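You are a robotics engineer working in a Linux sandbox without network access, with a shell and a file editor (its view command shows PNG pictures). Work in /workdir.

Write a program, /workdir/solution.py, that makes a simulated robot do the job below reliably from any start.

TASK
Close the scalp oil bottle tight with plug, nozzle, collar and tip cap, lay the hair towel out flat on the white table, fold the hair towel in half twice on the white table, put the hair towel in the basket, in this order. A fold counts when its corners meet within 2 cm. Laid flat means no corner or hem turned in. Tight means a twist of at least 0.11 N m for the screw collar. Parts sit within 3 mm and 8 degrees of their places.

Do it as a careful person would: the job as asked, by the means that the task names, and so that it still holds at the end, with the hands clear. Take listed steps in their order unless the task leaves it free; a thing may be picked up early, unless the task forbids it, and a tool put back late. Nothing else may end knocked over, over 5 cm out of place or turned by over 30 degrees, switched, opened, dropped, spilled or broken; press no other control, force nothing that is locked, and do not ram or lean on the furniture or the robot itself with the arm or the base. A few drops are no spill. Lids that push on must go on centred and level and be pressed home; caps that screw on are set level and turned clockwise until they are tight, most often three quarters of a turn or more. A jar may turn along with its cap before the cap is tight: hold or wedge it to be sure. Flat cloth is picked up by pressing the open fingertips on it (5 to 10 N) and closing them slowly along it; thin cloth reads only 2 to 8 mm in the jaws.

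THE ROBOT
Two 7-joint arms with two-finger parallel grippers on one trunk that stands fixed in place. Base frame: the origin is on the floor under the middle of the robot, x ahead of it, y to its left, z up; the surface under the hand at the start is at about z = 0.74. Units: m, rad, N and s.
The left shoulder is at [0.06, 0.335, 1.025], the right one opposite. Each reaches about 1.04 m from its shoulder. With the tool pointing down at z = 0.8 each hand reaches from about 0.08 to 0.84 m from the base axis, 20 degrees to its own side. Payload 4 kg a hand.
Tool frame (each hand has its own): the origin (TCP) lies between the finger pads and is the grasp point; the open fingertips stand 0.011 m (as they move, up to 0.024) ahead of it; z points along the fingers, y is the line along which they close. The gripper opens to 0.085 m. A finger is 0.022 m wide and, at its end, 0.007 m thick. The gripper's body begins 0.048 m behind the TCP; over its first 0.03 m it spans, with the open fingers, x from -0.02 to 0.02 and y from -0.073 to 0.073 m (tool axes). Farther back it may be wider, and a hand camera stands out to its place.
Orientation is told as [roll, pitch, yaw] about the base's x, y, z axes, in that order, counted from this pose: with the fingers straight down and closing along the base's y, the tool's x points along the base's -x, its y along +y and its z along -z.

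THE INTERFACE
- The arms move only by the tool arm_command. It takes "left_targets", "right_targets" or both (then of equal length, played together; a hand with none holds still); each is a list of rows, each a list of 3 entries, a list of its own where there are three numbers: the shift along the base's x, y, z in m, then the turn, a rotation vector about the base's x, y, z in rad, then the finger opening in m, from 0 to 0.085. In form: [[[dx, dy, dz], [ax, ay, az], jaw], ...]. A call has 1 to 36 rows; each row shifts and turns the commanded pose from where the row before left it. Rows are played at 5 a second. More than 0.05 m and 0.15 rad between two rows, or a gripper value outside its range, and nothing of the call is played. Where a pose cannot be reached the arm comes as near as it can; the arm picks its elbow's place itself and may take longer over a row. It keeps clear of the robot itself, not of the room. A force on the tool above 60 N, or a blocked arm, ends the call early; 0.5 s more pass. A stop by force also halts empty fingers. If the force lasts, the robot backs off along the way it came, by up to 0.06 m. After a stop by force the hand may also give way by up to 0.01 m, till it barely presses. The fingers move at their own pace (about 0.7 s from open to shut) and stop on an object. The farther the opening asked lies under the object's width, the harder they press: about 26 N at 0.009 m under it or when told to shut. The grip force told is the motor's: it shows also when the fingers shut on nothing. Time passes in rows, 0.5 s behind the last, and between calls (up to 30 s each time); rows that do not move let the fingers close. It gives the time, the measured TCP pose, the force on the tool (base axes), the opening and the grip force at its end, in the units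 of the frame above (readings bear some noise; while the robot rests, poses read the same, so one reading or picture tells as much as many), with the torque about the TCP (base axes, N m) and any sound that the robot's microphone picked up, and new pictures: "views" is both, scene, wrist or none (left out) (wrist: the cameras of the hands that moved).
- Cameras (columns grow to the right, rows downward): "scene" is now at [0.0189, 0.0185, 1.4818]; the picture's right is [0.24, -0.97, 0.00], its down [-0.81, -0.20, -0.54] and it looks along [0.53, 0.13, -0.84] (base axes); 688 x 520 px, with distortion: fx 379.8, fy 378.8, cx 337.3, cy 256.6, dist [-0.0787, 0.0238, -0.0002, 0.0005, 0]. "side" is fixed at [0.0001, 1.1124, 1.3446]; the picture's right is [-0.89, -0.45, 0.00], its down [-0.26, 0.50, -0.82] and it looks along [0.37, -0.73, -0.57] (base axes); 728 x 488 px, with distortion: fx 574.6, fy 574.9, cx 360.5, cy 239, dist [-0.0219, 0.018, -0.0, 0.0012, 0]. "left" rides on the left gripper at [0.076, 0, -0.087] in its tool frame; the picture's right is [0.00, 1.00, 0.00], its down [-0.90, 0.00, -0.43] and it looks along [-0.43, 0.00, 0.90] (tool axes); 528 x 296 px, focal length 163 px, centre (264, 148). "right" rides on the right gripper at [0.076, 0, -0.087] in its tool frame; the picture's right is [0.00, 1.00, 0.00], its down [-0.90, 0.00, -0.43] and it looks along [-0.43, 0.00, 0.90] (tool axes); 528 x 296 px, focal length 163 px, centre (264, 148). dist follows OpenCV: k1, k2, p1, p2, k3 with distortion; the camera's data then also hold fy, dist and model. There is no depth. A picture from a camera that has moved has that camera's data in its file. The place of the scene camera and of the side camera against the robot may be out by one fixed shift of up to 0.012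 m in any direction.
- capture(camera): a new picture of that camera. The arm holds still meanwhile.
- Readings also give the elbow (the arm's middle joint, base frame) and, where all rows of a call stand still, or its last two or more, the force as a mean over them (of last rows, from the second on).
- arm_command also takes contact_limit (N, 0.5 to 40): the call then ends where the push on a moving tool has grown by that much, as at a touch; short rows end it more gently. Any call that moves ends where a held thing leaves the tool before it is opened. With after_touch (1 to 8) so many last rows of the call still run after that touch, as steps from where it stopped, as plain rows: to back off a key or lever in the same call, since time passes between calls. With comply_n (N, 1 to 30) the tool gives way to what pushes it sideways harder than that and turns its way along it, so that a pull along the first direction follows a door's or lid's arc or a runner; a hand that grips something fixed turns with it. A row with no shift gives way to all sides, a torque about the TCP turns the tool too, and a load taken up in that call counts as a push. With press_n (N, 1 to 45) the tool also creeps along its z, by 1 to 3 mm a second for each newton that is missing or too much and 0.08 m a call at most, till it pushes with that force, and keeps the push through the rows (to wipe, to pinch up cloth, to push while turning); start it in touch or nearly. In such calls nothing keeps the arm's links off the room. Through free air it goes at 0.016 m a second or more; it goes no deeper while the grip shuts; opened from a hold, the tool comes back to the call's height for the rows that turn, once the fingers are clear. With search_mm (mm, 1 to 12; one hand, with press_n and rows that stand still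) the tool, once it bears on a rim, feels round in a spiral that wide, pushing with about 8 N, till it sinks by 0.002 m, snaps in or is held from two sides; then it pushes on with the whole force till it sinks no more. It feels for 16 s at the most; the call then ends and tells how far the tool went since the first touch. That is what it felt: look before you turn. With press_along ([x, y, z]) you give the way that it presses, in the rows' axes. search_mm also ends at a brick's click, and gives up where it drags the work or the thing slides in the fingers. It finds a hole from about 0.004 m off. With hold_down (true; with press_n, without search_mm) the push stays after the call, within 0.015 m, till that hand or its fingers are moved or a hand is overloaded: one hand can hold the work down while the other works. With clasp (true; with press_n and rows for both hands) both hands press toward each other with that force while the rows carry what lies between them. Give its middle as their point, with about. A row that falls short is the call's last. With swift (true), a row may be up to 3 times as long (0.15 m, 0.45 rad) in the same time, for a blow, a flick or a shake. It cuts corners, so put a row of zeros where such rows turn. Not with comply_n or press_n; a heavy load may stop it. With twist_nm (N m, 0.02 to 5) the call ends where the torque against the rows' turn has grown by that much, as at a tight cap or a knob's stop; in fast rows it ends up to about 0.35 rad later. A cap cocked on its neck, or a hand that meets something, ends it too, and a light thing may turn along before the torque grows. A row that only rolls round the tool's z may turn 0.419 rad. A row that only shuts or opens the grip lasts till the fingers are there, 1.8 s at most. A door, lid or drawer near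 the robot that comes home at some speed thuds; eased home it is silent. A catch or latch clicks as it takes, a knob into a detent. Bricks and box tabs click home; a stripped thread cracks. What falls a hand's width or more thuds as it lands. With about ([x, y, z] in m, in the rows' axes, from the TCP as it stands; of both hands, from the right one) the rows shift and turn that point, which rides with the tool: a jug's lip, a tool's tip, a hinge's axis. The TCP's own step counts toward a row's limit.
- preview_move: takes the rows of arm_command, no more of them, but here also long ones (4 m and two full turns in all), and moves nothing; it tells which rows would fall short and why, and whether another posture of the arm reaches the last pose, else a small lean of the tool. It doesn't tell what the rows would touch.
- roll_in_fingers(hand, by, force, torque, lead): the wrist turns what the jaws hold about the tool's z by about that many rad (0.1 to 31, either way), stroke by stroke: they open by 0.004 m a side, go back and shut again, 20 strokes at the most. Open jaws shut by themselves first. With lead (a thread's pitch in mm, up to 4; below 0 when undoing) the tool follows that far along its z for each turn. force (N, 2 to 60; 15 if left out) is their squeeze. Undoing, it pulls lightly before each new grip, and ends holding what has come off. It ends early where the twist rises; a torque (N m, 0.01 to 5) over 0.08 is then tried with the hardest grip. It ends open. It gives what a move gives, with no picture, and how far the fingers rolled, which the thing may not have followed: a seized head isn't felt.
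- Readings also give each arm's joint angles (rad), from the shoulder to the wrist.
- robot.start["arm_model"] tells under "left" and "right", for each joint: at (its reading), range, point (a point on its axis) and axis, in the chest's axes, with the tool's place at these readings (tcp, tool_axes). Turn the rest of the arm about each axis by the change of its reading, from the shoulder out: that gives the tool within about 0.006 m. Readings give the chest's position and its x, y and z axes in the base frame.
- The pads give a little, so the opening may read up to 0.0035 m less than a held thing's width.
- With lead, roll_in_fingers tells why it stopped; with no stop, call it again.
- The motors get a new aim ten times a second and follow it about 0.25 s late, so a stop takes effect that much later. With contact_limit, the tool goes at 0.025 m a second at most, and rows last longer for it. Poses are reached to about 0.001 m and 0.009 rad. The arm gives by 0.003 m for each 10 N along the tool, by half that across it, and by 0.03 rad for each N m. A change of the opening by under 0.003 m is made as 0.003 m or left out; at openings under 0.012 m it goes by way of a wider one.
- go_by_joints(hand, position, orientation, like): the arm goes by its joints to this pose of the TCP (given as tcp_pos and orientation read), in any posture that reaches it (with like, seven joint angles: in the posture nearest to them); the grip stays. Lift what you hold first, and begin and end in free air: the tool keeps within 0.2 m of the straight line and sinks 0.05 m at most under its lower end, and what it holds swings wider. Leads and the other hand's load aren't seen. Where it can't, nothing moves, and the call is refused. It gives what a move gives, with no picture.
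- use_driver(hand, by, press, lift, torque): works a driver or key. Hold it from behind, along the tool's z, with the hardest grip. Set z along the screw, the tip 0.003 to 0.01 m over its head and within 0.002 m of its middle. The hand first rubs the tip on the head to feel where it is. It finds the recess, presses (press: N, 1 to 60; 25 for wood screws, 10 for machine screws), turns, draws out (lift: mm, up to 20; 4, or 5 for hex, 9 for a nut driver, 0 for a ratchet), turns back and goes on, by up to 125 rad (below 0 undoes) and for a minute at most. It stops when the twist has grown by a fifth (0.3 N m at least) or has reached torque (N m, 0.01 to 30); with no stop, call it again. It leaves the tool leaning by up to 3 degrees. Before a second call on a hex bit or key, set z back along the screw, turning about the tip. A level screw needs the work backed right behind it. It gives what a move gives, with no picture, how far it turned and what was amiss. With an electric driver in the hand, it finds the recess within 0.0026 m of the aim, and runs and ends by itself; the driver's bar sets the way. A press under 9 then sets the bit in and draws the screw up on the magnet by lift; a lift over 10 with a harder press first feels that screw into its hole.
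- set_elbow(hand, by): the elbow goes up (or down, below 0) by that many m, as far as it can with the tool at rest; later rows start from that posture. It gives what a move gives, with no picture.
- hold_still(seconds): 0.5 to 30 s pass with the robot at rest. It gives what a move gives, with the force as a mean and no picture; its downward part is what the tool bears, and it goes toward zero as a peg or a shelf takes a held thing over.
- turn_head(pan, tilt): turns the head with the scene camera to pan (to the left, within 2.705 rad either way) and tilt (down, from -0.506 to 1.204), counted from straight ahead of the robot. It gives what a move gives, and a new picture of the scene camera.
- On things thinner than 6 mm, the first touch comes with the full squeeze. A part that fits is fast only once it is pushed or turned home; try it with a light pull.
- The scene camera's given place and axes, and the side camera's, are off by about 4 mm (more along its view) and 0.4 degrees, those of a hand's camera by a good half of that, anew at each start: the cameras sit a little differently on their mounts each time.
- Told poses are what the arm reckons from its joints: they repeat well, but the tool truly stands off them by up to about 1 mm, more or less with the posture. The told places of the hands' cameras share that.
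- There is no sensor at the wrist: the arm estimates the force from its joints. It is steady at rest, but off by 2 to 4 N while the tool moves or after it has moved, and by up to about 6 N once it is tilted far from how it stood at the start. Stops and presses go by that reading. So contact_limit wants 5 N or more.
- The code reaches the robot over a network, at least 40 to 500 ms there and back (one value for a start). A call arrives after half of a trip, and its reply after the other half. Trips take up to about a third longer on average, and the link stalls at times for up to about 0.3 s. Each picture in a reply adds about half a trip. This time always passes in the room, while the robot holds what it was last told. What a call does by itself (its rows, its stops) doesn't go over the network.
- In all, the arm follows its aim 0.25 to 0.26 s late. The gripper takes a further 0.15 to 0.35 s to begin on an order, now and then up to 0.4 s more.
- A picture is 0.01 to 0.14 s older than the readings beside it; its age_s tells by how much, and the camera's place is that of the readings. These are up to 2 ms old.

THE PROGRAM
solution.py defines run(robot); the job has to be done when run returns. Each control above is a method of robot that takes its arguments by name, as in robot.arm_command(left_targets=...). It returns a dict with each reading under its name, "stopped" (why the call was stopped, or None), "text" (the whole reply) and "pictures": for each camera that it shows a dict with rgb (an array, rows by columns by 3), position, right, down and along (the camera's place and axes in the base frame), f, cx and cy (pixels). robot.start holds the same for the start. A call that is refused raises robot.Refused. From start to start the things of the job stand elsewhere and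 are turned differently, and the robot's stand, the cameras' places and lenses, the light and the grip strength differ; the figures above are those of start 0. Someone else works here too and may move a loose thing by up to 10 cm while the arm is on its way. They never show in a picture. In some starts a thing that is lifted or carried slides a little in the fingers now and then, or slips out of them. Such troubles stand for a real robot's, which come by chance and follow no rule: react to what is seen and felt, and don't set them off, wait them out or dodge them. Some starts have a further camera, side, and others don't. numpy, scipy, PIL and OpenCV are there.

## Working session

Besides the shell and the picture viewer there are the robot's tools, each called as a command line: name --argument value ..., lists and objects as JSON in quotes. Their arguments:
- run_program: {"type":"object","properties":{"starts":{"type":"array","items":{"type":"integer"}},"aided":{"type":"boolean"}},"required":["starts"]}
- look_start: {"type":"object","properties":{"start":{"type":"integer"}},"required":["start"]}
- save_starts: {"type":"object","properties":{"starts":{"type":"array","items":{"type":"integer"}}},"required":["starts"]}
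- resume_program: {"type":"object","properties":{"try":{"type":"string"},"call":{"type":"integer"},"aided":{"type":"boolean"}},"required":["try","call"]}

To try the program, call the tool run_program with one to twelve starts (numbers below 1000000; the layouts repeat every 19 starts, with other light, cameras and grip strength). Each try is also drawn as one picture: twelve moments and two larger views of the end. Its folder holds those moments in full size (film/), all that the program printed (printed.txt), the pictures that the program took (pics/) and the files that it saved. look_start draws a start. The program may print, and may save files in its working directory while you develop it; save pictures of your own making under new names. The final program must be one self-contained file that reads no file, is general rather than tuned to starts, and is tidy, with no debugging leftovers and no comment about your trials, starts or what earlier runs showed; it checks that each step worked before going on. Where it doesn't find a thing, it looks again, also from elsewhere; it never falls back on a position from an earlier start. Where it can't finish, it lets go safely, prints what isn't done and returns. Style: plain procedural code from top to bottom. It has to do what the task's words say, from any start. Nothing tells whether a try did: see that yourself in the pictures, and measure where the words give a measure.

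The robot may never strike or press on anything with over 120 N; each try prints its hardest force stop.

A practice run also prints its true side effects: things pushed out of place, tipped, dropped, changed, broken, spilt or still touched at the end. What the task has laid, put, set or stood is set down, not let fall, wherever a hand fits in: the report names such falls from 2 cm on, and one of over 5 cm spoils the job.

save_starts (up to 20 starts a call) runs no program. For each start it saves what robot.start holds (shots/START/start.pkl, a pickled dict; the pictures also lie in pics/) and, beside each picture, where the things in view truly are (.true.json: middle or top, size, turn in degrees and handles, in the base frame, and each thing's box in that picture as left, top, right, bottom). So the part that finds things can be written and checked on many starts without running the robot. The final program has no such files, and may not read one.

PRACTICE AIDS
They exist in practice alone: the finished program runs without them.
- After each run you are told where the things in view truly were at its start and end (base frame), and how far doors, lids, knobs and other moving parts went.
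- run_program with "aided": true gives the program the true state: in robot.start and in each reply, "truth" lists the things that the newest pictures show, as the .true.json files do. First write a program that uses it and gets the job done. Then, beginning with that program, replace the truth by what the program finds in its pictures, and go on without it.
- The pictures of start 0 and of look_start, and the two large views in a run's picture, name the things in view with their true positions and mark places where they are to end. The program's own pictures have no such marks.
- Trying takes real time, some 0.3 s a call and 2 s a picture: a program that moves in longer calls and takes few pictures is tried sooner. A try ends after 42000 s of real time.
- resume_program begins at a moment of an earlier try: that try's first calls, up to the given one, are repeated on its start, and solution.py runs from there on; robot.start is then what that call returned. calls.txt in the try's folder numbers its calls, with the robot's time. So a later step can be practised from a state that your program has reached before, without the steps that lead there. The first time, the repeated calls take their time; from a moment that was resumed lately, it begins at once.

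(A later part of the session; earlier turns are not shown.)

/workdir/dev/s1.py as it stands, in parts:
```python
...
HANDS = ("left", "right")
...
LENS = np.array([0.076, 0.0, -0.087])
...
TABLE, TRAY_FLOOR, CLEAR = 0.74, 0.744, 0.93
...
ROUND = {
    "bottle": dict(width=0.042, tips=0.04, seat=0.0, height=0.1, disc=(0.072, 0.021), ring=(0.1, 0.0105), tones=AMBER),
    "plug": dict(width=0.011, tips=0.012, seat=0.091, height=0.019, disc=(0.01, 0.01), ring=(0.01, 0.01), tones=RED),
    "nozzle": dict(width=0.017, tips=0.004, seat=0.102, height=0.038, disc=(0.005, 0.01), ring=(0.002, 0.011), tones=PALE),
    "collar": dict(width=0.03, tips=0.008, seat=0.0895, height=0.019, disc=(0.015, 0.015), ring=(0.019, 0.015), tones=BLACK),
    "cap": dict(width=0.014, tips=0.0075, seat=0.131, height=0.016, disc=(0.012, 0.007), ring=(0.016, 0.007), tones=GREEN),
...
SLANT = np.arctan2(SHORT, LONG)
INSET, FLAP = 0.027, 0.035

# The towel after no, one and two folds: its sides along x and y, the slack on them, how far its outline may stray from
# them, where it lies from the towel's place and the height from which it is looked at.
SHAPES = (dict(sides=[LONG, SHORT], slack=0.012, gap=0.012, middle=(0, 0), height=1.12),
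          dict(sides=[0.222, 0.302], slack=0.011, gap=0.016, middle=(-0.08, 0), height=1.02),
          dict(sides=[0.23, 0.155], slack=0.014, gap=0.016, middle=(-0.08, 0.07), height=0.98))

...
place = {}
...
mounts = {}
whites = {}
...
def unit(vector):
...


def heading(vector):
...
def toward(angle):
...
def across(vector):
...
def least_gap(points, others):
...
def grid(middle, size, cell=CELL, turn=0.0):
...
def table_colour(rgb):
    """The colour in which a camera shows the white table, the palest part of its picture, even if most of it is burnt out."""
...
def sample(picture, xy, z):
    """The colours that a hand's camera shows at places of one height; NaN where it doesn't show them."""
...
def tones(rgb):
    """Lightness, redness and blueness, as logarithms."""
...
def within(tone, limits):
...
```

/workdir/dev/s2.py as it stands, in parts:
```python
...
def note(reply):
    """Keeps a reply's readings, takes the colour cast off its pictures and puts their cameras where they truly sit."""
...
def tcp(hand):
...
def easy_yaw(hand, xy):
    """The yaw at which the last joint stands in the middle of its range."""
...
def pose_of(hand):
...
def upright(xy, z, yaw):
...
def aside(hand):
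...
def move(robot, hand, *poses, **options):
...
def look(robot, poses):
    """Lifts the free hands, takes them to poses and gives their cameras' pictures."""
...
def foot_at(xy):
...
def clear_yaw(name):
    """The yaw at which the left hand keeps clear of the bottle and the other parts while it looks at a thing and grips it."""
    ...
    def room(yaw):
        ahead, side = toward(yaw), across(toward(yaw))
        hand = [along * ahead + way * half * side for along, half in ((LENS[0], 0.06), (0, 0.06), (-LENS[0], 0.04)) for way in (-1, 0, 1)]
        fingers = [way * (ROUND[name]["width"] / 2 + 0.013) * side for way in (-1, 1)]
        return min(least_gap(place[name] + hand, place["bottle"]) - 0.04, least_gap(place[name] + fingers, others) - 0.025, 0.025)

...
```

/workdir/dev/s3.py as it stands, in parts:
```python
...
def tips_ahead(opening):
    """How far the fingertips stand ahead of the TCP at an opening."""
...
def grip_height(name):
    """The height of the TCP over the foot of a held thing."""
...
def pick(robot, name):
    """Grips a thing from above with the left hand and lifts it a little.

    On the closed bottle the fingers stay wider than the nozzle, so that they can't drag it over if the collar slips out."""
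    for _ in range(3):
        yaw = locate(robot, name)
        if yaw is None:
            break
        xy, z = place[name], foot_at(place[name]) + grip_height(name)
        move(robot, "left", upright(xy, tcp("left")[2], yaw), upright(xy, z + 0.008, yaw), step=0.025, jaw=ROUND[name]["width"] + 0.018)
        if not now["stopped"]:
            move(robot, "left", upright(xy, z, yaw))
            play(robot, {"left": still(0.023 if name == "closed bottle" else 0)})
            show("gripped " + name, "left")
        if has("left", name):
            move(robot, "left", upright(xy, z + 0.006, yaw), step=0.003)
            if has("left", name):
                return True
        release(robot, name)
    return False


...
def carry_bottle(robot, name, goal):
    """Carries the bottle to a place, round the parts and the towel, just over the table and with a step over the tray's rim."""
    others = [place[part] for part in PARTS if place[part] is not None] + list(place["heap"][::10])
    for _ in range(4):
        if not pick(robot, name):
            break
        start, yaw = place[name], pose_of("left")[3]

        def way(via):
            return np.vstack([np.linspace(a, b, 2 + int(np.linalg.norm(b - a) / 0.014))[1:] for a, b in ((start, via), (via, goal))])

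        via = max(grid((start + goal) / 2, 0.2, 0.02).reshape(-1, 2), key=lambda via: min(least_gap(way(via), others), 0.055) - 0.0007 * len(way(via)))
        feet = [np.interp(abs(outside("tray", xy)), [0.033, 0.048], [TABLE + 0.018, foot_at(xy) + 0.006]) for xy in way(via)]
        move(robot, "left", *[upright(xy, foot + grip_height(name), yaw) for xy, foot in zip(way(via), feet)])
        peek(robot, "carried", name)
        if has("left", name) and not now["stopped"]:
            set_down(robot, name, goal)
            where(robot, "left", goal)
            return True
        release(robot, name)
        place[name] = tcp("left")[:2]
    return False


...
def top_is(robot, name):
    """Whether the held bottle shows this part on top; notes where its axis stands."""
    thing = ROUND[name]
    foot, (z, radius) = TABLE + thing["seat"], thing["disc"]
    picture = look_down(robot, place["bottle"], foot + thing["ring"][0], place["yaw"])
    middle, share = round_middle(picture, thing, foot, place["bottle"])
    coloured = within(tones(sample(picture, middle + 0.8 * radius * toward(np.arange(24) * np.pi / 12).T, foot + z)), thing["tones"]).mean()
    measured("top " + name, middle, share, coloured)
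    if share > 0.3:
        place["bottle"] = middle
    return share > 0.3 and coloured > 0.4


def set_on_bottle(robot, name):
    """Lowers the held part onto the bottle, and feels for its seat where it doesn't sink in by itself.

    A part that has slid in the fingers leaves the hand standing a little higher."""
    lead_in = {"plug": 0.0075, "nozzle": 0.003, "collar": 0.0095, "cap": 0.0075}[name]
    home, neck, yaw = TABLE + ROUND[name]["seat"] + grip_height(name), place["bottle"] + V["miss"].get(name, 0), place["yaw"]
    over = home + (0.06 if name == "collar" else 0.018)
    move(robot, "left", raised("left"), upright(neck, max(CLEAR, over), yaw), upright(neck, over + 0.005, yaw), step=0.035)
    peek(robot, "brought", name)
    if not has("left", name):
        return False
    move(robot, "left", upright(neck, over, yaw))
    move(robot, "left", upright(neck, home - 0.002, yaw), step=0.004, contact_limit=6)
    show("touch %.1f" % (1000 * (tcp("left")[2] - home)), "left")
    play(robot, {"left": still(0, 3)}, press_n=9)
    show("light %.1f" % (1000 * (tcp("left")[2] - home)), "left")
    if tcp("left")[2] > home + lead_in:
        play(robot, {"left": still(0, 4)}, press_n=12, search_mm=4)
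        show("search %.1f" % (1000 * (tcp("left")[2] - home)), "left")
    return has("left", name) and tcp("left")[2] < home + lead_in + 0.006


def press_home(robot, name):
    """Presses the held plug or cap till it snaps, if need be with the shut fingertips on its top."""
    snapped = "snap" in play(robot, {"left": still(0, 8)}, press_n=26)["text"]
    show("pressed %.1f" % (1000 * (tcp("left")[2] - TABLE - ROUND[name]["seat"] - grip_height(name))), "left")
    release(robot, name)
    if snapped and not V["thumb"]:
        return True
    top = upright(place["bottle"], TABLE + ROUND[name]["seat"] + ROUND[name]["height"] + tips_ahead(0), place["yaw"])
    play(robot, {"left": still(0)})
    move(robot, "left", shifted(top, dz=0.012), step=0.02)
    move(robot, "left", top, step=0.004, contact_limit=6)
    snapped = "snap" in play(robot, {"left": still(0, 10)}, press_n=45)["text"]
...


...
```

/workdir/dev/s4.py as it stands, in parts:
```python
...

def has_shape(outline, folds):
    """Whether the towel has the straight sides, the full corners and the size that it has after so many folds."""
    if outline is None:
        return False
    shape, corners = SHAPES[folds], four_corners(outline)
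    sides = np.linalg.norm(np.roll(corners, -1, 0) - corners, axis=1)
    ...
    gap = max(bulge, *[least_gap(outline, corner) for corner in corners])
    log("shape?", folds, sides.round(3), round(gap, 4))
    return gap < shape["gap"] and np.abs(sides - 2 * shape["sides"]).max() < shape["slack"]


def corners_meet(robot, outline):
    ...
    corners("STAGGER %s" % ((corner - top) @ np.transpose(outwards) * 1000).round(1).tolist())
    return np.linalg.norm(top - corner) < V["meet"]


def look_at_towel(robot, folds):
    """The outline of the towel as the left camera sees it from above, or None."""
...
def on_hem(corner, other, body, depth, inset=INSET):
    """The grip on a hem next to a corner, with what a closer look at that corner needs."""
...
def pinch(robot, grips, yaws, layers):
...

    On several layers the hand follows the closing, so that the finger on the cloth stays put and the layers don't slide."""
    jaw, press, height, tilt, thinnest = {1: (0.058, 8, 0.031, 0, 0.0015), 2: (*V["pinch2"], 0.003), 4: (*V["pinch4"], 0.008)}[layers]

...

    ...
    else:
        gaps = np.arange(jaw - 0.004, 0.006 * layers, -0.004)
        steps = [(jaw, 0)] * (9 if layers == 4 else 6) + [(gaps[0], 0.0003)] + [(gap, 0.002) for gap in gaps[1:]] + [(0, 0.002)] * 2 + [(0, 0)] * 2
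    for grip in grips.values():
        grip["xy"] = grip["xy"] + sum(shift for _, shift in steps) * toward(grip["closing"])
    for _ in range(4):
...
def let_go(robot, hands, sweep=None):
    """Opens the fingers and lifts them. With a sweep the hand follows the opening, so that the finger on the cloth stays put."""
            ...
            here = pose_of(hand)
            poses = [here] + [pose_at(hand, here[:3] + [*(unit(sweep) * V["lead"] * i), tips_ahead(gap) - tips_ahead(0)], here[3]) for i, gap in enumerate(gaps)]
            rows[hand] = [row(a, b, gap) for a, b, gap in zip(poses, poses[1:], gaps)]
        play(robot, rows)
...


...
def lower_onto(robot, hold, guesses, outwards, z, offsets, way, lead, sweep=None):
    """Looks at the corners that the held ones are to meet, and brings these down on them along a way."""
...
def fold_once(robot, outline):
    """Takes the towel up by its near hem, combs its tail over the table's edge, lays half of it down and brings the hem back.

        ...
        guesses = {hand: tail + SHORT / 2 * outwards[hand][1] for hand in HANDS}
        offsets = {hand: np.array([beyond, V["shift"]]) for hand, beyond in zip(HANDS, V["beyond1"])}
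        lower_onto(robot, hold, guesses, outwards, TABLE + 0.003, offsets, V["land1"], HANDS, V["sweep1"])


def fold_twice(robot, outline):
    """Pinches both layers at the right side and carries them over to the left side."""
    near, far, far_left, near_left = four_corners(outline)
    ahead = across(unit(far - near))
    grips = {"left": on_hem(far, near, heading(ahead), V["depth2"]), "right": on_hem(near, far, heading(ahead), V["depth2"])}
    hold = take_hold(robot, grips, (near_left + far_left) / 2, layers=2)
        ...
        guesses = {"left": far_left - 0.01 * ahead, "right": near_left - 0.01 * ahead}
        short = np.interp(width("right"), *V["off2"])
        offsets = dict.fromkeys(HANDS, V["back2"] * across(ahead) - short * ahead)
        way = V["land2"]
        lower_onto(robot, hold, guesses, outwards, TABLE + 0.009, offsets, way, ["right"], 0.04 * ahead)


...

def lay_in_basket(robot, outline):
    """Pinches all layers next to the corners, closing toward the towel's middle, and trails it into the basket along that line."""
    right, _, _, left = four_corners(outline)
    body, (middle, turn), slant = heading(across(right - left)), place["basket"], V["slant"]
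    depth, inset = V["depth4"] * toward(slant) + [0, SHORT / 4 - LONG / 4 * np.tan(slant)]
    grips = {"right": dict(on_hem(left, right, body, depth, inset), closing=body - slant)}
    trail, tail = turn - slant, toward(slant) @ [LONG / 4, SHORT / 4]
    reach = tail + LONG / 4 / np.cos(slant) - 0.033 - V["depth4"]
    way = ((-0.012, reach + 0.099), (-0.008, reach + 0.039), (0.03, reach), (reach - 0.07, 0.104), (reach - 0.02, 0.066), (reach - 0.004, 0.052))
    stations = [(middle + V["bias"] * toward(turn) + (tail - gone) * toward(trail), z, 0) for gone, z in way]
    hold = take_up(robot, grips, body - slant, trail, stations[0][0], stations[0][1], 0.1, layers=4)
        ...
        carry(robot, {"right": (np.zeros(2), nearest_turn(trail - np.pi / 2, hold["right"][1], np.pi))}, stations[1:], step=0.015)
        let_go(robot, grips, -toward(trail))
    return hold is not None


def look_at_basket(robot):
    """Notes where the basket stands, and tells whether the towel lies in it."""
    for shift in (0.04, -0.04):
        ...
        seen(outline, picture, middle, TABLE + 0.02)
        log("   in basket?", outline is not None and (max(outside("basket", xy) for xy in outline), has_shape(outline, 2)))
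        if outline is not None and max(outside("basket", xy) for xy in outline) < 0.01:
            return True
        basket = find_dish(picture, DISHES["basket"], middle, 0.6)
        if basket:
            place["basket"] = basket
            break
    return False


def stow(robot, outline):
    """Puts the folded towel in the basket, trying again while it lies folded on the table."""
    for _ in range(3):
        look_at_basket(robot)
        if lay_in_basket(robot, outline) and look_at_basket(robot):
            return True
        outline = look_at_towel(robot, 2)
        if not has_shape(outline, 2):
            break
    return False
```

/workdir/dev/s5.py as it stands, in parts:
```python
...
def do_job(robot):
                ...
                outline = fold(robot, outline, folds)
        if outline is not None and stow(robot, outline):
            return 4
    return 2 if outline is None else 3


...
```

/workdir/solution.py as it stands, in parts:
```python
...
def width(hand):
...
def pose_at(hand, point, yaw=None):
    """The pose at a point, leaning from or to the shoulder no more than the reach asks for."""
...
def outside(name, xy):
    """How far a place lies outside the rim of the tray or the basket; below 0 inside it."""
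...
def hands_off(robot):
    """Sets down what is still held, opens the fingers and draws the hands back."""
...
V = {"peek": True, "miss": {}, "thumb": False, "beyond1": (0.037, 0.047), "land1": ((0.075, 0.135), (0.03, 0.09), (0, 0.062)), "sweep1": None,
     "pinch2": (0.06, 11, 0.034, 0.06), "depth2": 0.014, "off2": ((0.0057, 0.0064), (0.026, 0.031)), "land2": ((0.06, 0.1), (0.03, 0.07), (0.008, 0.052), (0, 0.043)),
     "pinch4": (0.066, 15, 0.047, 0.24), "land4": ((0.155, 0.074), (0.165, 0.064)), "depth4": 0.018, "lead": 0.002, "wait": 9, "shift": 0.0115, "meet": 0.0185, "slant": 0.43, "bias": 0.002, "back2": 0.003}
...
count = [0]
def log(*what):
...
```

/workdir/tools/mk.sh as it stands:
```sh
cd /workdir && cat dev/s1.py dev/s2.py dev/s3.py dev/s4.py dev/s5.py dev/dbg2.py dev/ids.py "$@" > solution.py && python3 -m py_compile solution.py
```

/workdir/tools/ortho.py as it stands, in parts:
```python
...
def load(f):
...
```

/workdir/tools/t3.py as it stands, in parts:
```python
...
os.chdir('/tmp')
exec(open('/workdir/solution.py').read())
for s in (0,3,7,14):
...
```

View /workdir/v/a.png

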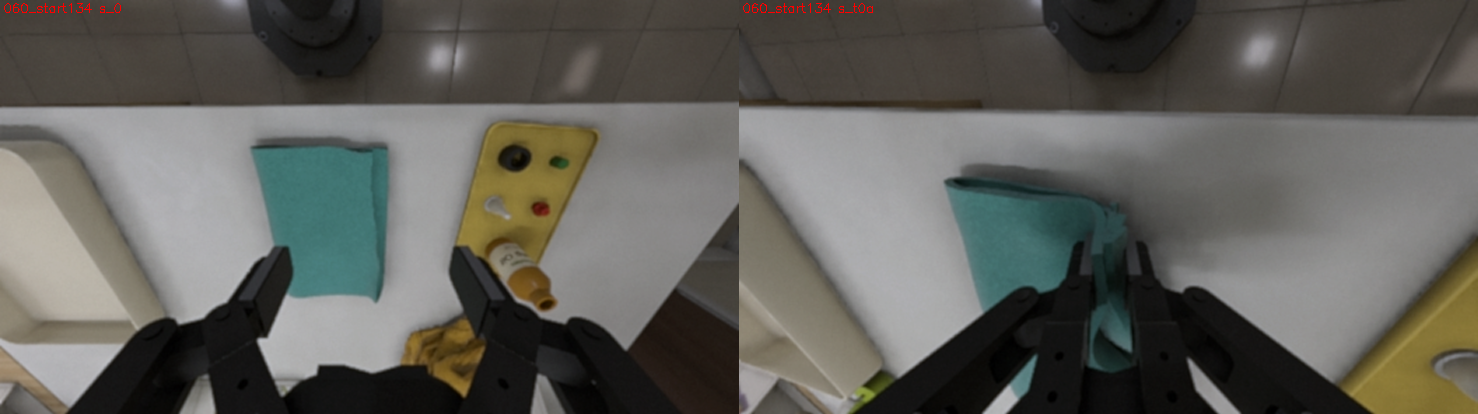

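```bash
cd /workdir && cp dev/s4.py dev/s4_059.py && python3 - <<'E'
def sub(path, *pairs):
    s=open(path).read()
    for a,b in pairs:
        assert s.count(a)==1,(path,a,s.count(a))
        s=s.replace(a,b)
    open(path,'w').write(s)
sub('dev/s3.py',(' + V["miss"].get(name, 0)',''),(' and not V["thumb"]',''))
sub('dev/s1.py',
('''INSET, FLAP = 0.027, 0.035
''','''INSET, FLAP = 0.027, 0.035

# For one, two and four layers: the opening, the press, the TCP's height, the tilt that puts the outer finger on the table
# and the least width at which they count as held.
PINCHES = {1: (0.058, 8, 0.031, 0.0, 0.0015), 2: (0.061, 11, 0.034, 0.06, 0.003), 4: (0.066, 15, 0.047, 0.24, 0.008)}
'''),
('''# The towel after no, one and two folds: its sides along x and y, the slack on them, how far its outline may stray from
# them, where it lies from the towel's place and the height from which it is looked at.''',
'''# The towel after no, one and two folds and in the basket: its sides along x and y, the slack on them, how far its outline
# may stray from them, where it lies from the towel's place and the height from which it is looked at.'''),
('''          dict(sides=[0.23, 0.155], slack=0.014, gap=0.016, middle=(-0.08, 0.07), height=0.98))''',
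'''          dict(sides=[0.227, 0.154], slack=0.015, gap=0.016, middle=(-0.08, 0.07), height=0.98),
          dict(sides=[0.224, 0.15], slack=0.02, gap=0.02))'''))
sub('dev/s4.py',
('V["meet"]','0.027'),
('{1: (0.058, 8, 0.031, 0, 0.0015), 2: (*V["pinch2"], 0.003), 4: (*V["pinch4"], 0.008)}[layers]','PINCHES[layers]'),
('''        steps = [(jaw, 0)] * (9 if layers == 4 else 6) + [(gaps[0], 0.0003)] + [(gap, 0.002) for gap in gaps[1:]] + [(0, 0.002)] * 2 + [(0, 0)] * 2
''','''        steps = [(jaw, 0)] * (9 if layers == 4 else 6) + [(gaps[0], 0.0003)]
        steps += [(gap, 0.002) for gap in (*gaps[1:], 0, 0)] + [(0, 0)] * 2
'''),
('''            poses = [here] + [pose_at(hand, here[:3] + [*(unit(sweep) * V["lead"] * i), tips_ahead(gap) - tips_ahead(0)], here[3]) for i, gap in enumerate(gaps)]
''','''            shifts = [[*(0.002 * i * sweep), tips_ahead(gap) - tips_ahead(0)] for i, gap in enumerate(gaps)]
            poses = [here] + [pose_at(hand, here[:3] + shift, here[3]) for shift in shifts]
'''),
('''        offsets = {hand: np.array([beyond, V["shift"]]) for hand, beyond in zip(HANDS, V["beyond1"])}
        lower_onto(robot, hold, guesses, outwards, TABLE + 0.003, offsets, V["land1"], HANDS, V["sweep1"])
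''','''        offsets = {"left": np.array([0.037, 0.0115]), "right": np.array([0.047, 0.0115])}
        lower_onto(robot, hold, guesses, outwards, TABLE + 0.003, offsets, ((0.075, 0.135), (0.03, 0.09), (0, 0.062)), HANDS)
'''),
('''on_hem(far, near, heading(ahead), V["depth2"]), "right": on_hem(near, far, heading(ahead), V["depth2"])}''','''on_hem(far, near, heading(ahead), 0.014), "right": on_hem(near, far, heading(ahead), 0.014)}'''),
('''"""Pinches both layers at the right side and carries them over to the left side."""''','''"""Pinches both layers at the right side and carries them over to the left side.

    A thicker pinch holds more of the cloth beyond the fingers, so the hands stop shorter with it."""'''),
('''        short = np.interp(width("right"), *V["off2"])
        offsets = dict.fromkeys(HANDS, V["back2"] * across(ahead) - short * ahead)
        way = V["land2"]
        lower_onto(robot, hold, guesses, outwards, TABLE + 0.009, offsets, way, ["right"], 0.04 * ahead)
''','''        short = np.interp(width("right"), [0.0058, 0.0064], [0.0265, 0.031])
        offsets = dict.fromkeys(HANDS, 0.003 * across(ahead) - short * ahead)
        way = ((0.06, 0.1), (0.03, 0.07), (0.008, 0.052), (0, 0.043))
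        lower_onto(robot, hold, guesses, outwards, TABLE + 0.009, offsets, way, ["right"], ahead)
'''),
('''    body, (middle, turn), slant = heading(across(right - left)), place["basket"], V["slant"]
    depth, inset = V["depth4"] * toward(slant)''','''    body, (middle, turn), slant, bite = heading(across(right - left)), place["basket"], 0.43, 0.018
    depth, inset = bite * toward(slant)'''),
('''- 0.033 - V["depth4"]
    way = ((-0.012, reach + 0.099), (-0.008, reach + 0.039), (0.03, reach), (reach - 0.07, 0.104), (reach - 0.02, 0.066), (reach - 0.004, 0.052))
''','''- 0.033 - bite
    way = ((-0.012, reach + 0.099), (-0.008, reach + 0.039), (0.03, reach),
           (reach - 0.07, 0.104), (reach - 0.02, 0.066), (reach - 0.004, 0.052))
'''),
('middle + V["bias"] * toward(turn) + (tail - gone)','middle + (tail - gone)'),
('''        let_go(robot, grips, -toward(trail))
    return hold is not None
''','''        let_go(robot, grips, -toward(trail))
'''),
('''"""Notes where the basket stands, and tells whether the towel lies in it."""''','''"""Notes where the basket stands. Gives the towel's outline if it lies in it, or None."""'''),
('''(max(outside("basket", xy) for xy in outline), has_shape(outline, 2)))''','''max(outside("basket", xy) for xy in outline))'''),
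('''for xy in outline) < 0.01:
            return True''','''for xy in outline) < 0.01:
            return outline'''),
('''            place["basket"] = basket
            break
    return False
''','''            place["basket"] = basket
            break
    return None
'''),
('''"""Puts the folded towel in the basket, trying again while it lies folded on the table."""''','''"""Puts the folded towel in the basket, trying again while it lies folded on the table. Gives its outline there, or None."""'''),
('''        if lay_in_basket(robot, outline) and look_at_basket(robot):
            return True
        outline = look_at_towel(robot, 2)
        if not has_shape(outline, 2):
            break
    return False
''','''        lay_in_basket(robot, outline)
        outline = look_at_basket(robot)
        if outline is not None:
            return outline
        outline = look_at_towel(robot, 2)
        if not has_shape(outline, 2):
            break
    return None
'''),
('''def has_shape(outline, folds):
    """Whether the towel has the straight sides, the full corners and the size that it has after so many folds."""''','''def has_shape(outline, stage):
    """Whether the towel has the straight sides, the full corners and the size that it should have at a stage."""'''),
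('shape, corners = SHAPES[folds], four','shape, corners = SHAPES[stage], four'),
('log("shape?", folds,','log("shape?", stage,'))
sub('dev/s5.py',('''        if outline is not None and stow(robot, outline):
            return 4
    return 2 if outline is None else 3
''','''        stowed = None if outline is None else stow(robot, outline)
        if stowed is not None:
            return 4 if has_shape(stowed, 3) else 2
    return 2 if outline is None else 3
'''))
E
cat > tools/final.py <<'E'
import re
src=''.join(open('/workdir/dev/s%d.py'%i).read() for i in range(1,6))
out=''.join(l for l in src.splitlines(True) if not re.match(r'\s*(log|show|watch|shortfall|measured|carried|seen|peek|where|corners)\(',l))
out=re.sub(r'\n{4,}','\n\n\n',out)
compile(out,'s','exec'); assert 'V[' not in out and 'truth' not in out
open('/workdir/solution.py','w').write(out)
E
python3 tools/final.py && python3 tools/undef.py solution.py; awk 'length>135{print FILENAME": "FNR": "length}' solution.py; python3 -m pyflakes solution.py 2>&1 | head; tail -75 solution.py
```

```text
unused {'run'}
longest 151 lines 1165
solution.py: 459: 138
solution.py: 513: 136
solution.py: 545: 151
solution.py: 587: 140
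solution.py: 1100: 136
python3.13: No module named pyflakes
    if hold:
        carry(robot, {"right": (np.zeros(2), nearest_turn(trail - np.pi / 2, hold["right"][1], np.pi))}, stations[1:], step=0.015)
        let_go(robot, grips, -toward(trail))


def look_at_basket(robot):
    """Notes where the basket stands. Gives the towel's outline if it lies in it, or None."""
    for shift in (0.04, -0.04):
        middle = place["basket"][0]
        picture = look(robot, {"left": aside("left"), "right": pose_at("right", (middle[0] + shift, middle[1], 1.08), -np.pi)})["right"]
        outline = towel_outline(picture, middle, TABLE + 0.02)
        if outline is not None and max(outside("basket", xy) for xy in outline) < 0.01:
            return outline
        basket = find_dish(picture, DISHES["basket"], middle, 0.6)
        if basket:
            place["basket"] = basket
            break
    return None


def stow(robot, outline):
    """Puts the folded towel in the basket, trying again while it lies folded on the table. Gives its outline there, or None."""
    for _ in range(3):
        look_at_basket(robot)
        lay_in_basket(robot, outline)
        outline = look_at_basket(robot)
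        if outline is not None:
            return outline
        outline = look_at_towel(robot, 2)
        if not has_shape(outline, 2):
            break
    return None


# The job

def do_job(robot):
    """Does the steps in their order, and starts over with the towel where a fold comes undone. Gives how many are done."""
    if not survey(robot):
        print("The towel, the tray or the basket is not to be seen.")
        return 0
    if not close_bottle(robot):
        return 0
    for _ in range(4):
        outline = flatten(robot)
        if outline is None:
            return 1
        for folds in (0, 1):
            if outline is not None:
                outline = fold(robot, outline, folds)
        stowed = None if outline is None else stow(robot, outline)
        if stowed is not None:
            return 4 if has_shape(stowed, 3) else 2
    return 2 if outline is None else 3


def hands_off(robot):
    """Sets down what is still held, opens the fingers and draws the hands back."""
    for hand in filter(holds, HANDS):
        move(robot, hand, shifted(pose_of(hand), dz=TABLE + 0.03 - tcp(hand)[2]), step=0.005, contact_limit=8)
    for hand in HANDS:
        if tcp(hand)[2] < CLEAR - 0.01 or not jaws[hand]:
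            play(robot, {hand: still(OPEN)})
            move(robot, hand, shifted(pose_of(hand), *(-0.1 * tool_axes(pose_of(hand))[:, 2])))


def run(robot):
    steps = ("close the bottle", "lay the towel out flat", "fold it twice", "put it in the basket")
    done = 0
    try:
        done = do_job(robot)
    except robot.Refused as refusal:
        print("The robot refused a move:", refusal)
    hands_off(robot)
    print("Not done: " + ", ".join(steps[done:]) + "." if steps[done:] else "The job is done.")
```

```bash
cd /workdir && cat > tools/sub.py <<'E'
def sub(path, *pairs):
    s=open(path).read()
    for a,b in pairs:
        assert s.count(a)==1,(path,a,s.count(a))
        s=s.replace(a,b)
    open(path,'w').write(s)
E
python3 - <<'E'
exec(open('/workdir/tools/sub.py').read())
sub('dev/s1.py',('2: (0.061, 11','2: (0.06, 11'))
sub('dev/s2.py',('''        hand = [along * ahead + way * half * side for along, half in ((LENS[0], 0.06), (0, 0.06), (-LENS[0], 0.04)) for way in (-1, 0, 1)]
''','''        spans = ((LENS[0], 0.06), (0, 0.06), (-LENS[0], 0.04))
        hand = [along * ahead + way * half * side for along, half in spans for way in (-1, 0, 1)]
'''))
sub('dev/s3.py',('''        move(robot, "left", upright(xy, tcp("left")[2], yaw), upright(xy, z + 0.008, yaw), step=0.025, jaw=ROUND[name]["width"] + 0.018)
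''','''        jaw = ROUND[name]["width"] + 0.018
        move(robot, "left", upright(xy, tcp("left")[2], yaw), upright(xy, z + 0.008, yaw), step=0.025, jaw=jaw)
'''),
('''        via = max(grid((start + goal) / 2, 0.2, 0.02).reshape(-1, 2), key=lambda via: min(least_gap(way(via), others), 0.055) - 0.0007 * len(way(via)))
        feet = [np.interp(abs(outside("tray", xy)), [0.033, 0.048], [TABLE + 0.018, foot_at(xy) + 0.006]) for xy in way(via)]
        move(robot, "left", *[upright(xy, foot + grip_height(name), yaw) for xy, foot in zip(way(via), feet)])
''','''        ways = map(way, grid((start + goal) / 2, 0.2, 0.02).reshape(-1, 2))
        best = max(ways, key=lambda points: min(least_gap(points, others), 0.055) - 0.0007 * len(points))
        feet = [np.interp(abs(outside("tray", xy)), [0.033, 0.048], [TABLE + 0.018, foot_at(xy) + 0.006]) for xy in best]
        move(robot, "left", *[upright(xy, foot + grip_height(name), yaw) for xy, foot in zip(best, feet)])
'''),
('''    coloured = within(tones(sample(picture, middle + 0.8 * radius * toward(np.arange(24) * np.pi / 12).T, foot + z)), thing["tones"]).mean()
''','''    circle = middle + 0.8 * radius * toward(np.arange(24) * np.pi / 12).T
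    coloured = within(tones(sample(picture, circle, foot + z)), thing["tones"]).mean()
'''))
sub('dev/s4.py',('''        picture = look(robot, {"left": aside("left"), "right": pose_at("right", (middle[0] + shift, middle[1], 1.08), -np.pi)})["right"]
''','''        above = pose_at("right", (middle[0] + shift, middle[1], 1.08), -np.pi)
        picture = look(robot, {"left": aside("left"), "right": above})["right"]
'''))
E
python3 tools/final.py && python3 tools/undef.py solution.py; awk 'length>135{print FILENAME": "FNR": "length}' solution.py
cat > /tmp/smoke.py <<'E'
# kinematic smoke test of the changed functions, with vision stubbed
exec(open('/workdir/solution.py').read())
import pickle,json
class Mock:
    class Refused(Exception): pass
    def __init__(s):
        s.start=pickle.load(open('/workdir/shots/134/start.pkl','rb')); s.r={k:v for k,v in s.start.items() if k!='pictures'}; s.w=.006
    def arm_command(s,views=None,**k):
        for h in HANDS:
            rows=k.get(h+'_targets')
            if not rows: continue
            p=np.array(s.r[h+'_tcp_pos'],float); R=Rotation.from_euler('xyz',s.r[h+'_orientation'])
            j=list(s.r[h+'_joint angles']); y0=pose_of(h)[3]-easy_yaw(h,p)
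            for d,a,jaw in rows:
                json.dumps([d,a,jaw]); assert np.linalg.norm(d)<=.05 and np.linalg.norm(a)<=.15,(d,a)
                e=easy_yaw(h,p); p=p+d; R=Rotation.from_rotvec(a)*R; y0+=a[2]-(easy_yaw(h,p)-e)
            j[6]=y0*(-1 if h=='left' else 1); j[1]=.4; j[2]=0
            s.r.update({h+'_tcp_pos':p.tolist(),h+'_orientation':R.as_euler('xyz').tolist(),h+'_width':max(jaw,s.w),h+'_joint angles':j})
        s.r.update(stopped=None,text='snap rose to the torque'); return dict(s.r,pictures=s.start['pictures'] if views=='wrist' else {})
    def roll_in_fingers(s,**k): return dict(s.r)
m=Mock()
for h in HANDS: whites[h],mounts[h]=table_colour(m.start['pictures'][h]['rgb']),np.zeros(3)
note(m.start); b=np.array([.495,-.288]); place.update(edge=.305,basket=(b,0.),towel=b+[.06,.327],tray=(np.array([.436,.371]),0.),heap=np.array([[.5,.1]]*30),yaw=-5.2,bottle=np.array([.496,.367]),plug=np.array([.43,.4]),nozzle=None,collar=None,cap=None)
corner_seen=lambda p,g,*a:g
def rect(x0,x1,y0,y1):
    c=np.array([[x0,y0],[x1,y0],[x1,y1],[x0,y1],[x0,y0]]); return np.vstack([np.linspace(a,b,100,endpoint=False) for a,b in zip(c,c[1:])])
_loc=locate; locate=lambda r,n:-5.2; m.w=.042; print('carry',carry_bottle(m,'bottle',np.array([.375,.242])),tcp('left').round(3)); print(top_is(m,'bottle'),clear_yaw('plug')); 
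m.w=.006; look(m,{h:aside(h) for h in HANDS}); fold_once(m,rect(.33,.78,-.11,.19)); print(tcp('left').round(3),tcp('right').round(3))
fold_twice(m,rect(.35,.575,-.11,.19)); print(tcp('left').round(3),tcp('right').round(3))
m.w=.013; o=rect(.35,.575,.04,.195); print(has_shape(o,2),has_shape(o,3)); print(stow(m,o),tcp('right').round(3)); hands_off(m)
E
cp /tmp/smoke.py tools/smoke.py; python3 tools/smoke.py
```

```text
unused {'run'}
longest 135 lines 1170
carry True [0.375 0.242 0.93 ]
False -5.2
[0.402 0.167 0.902] [ 0.412 -0.08   0.902]
[0.545 0.17  0.88 ] [0.374 0.17  0.88 ]
True True
None [ 0.46  -0.321  1.02 ]
```

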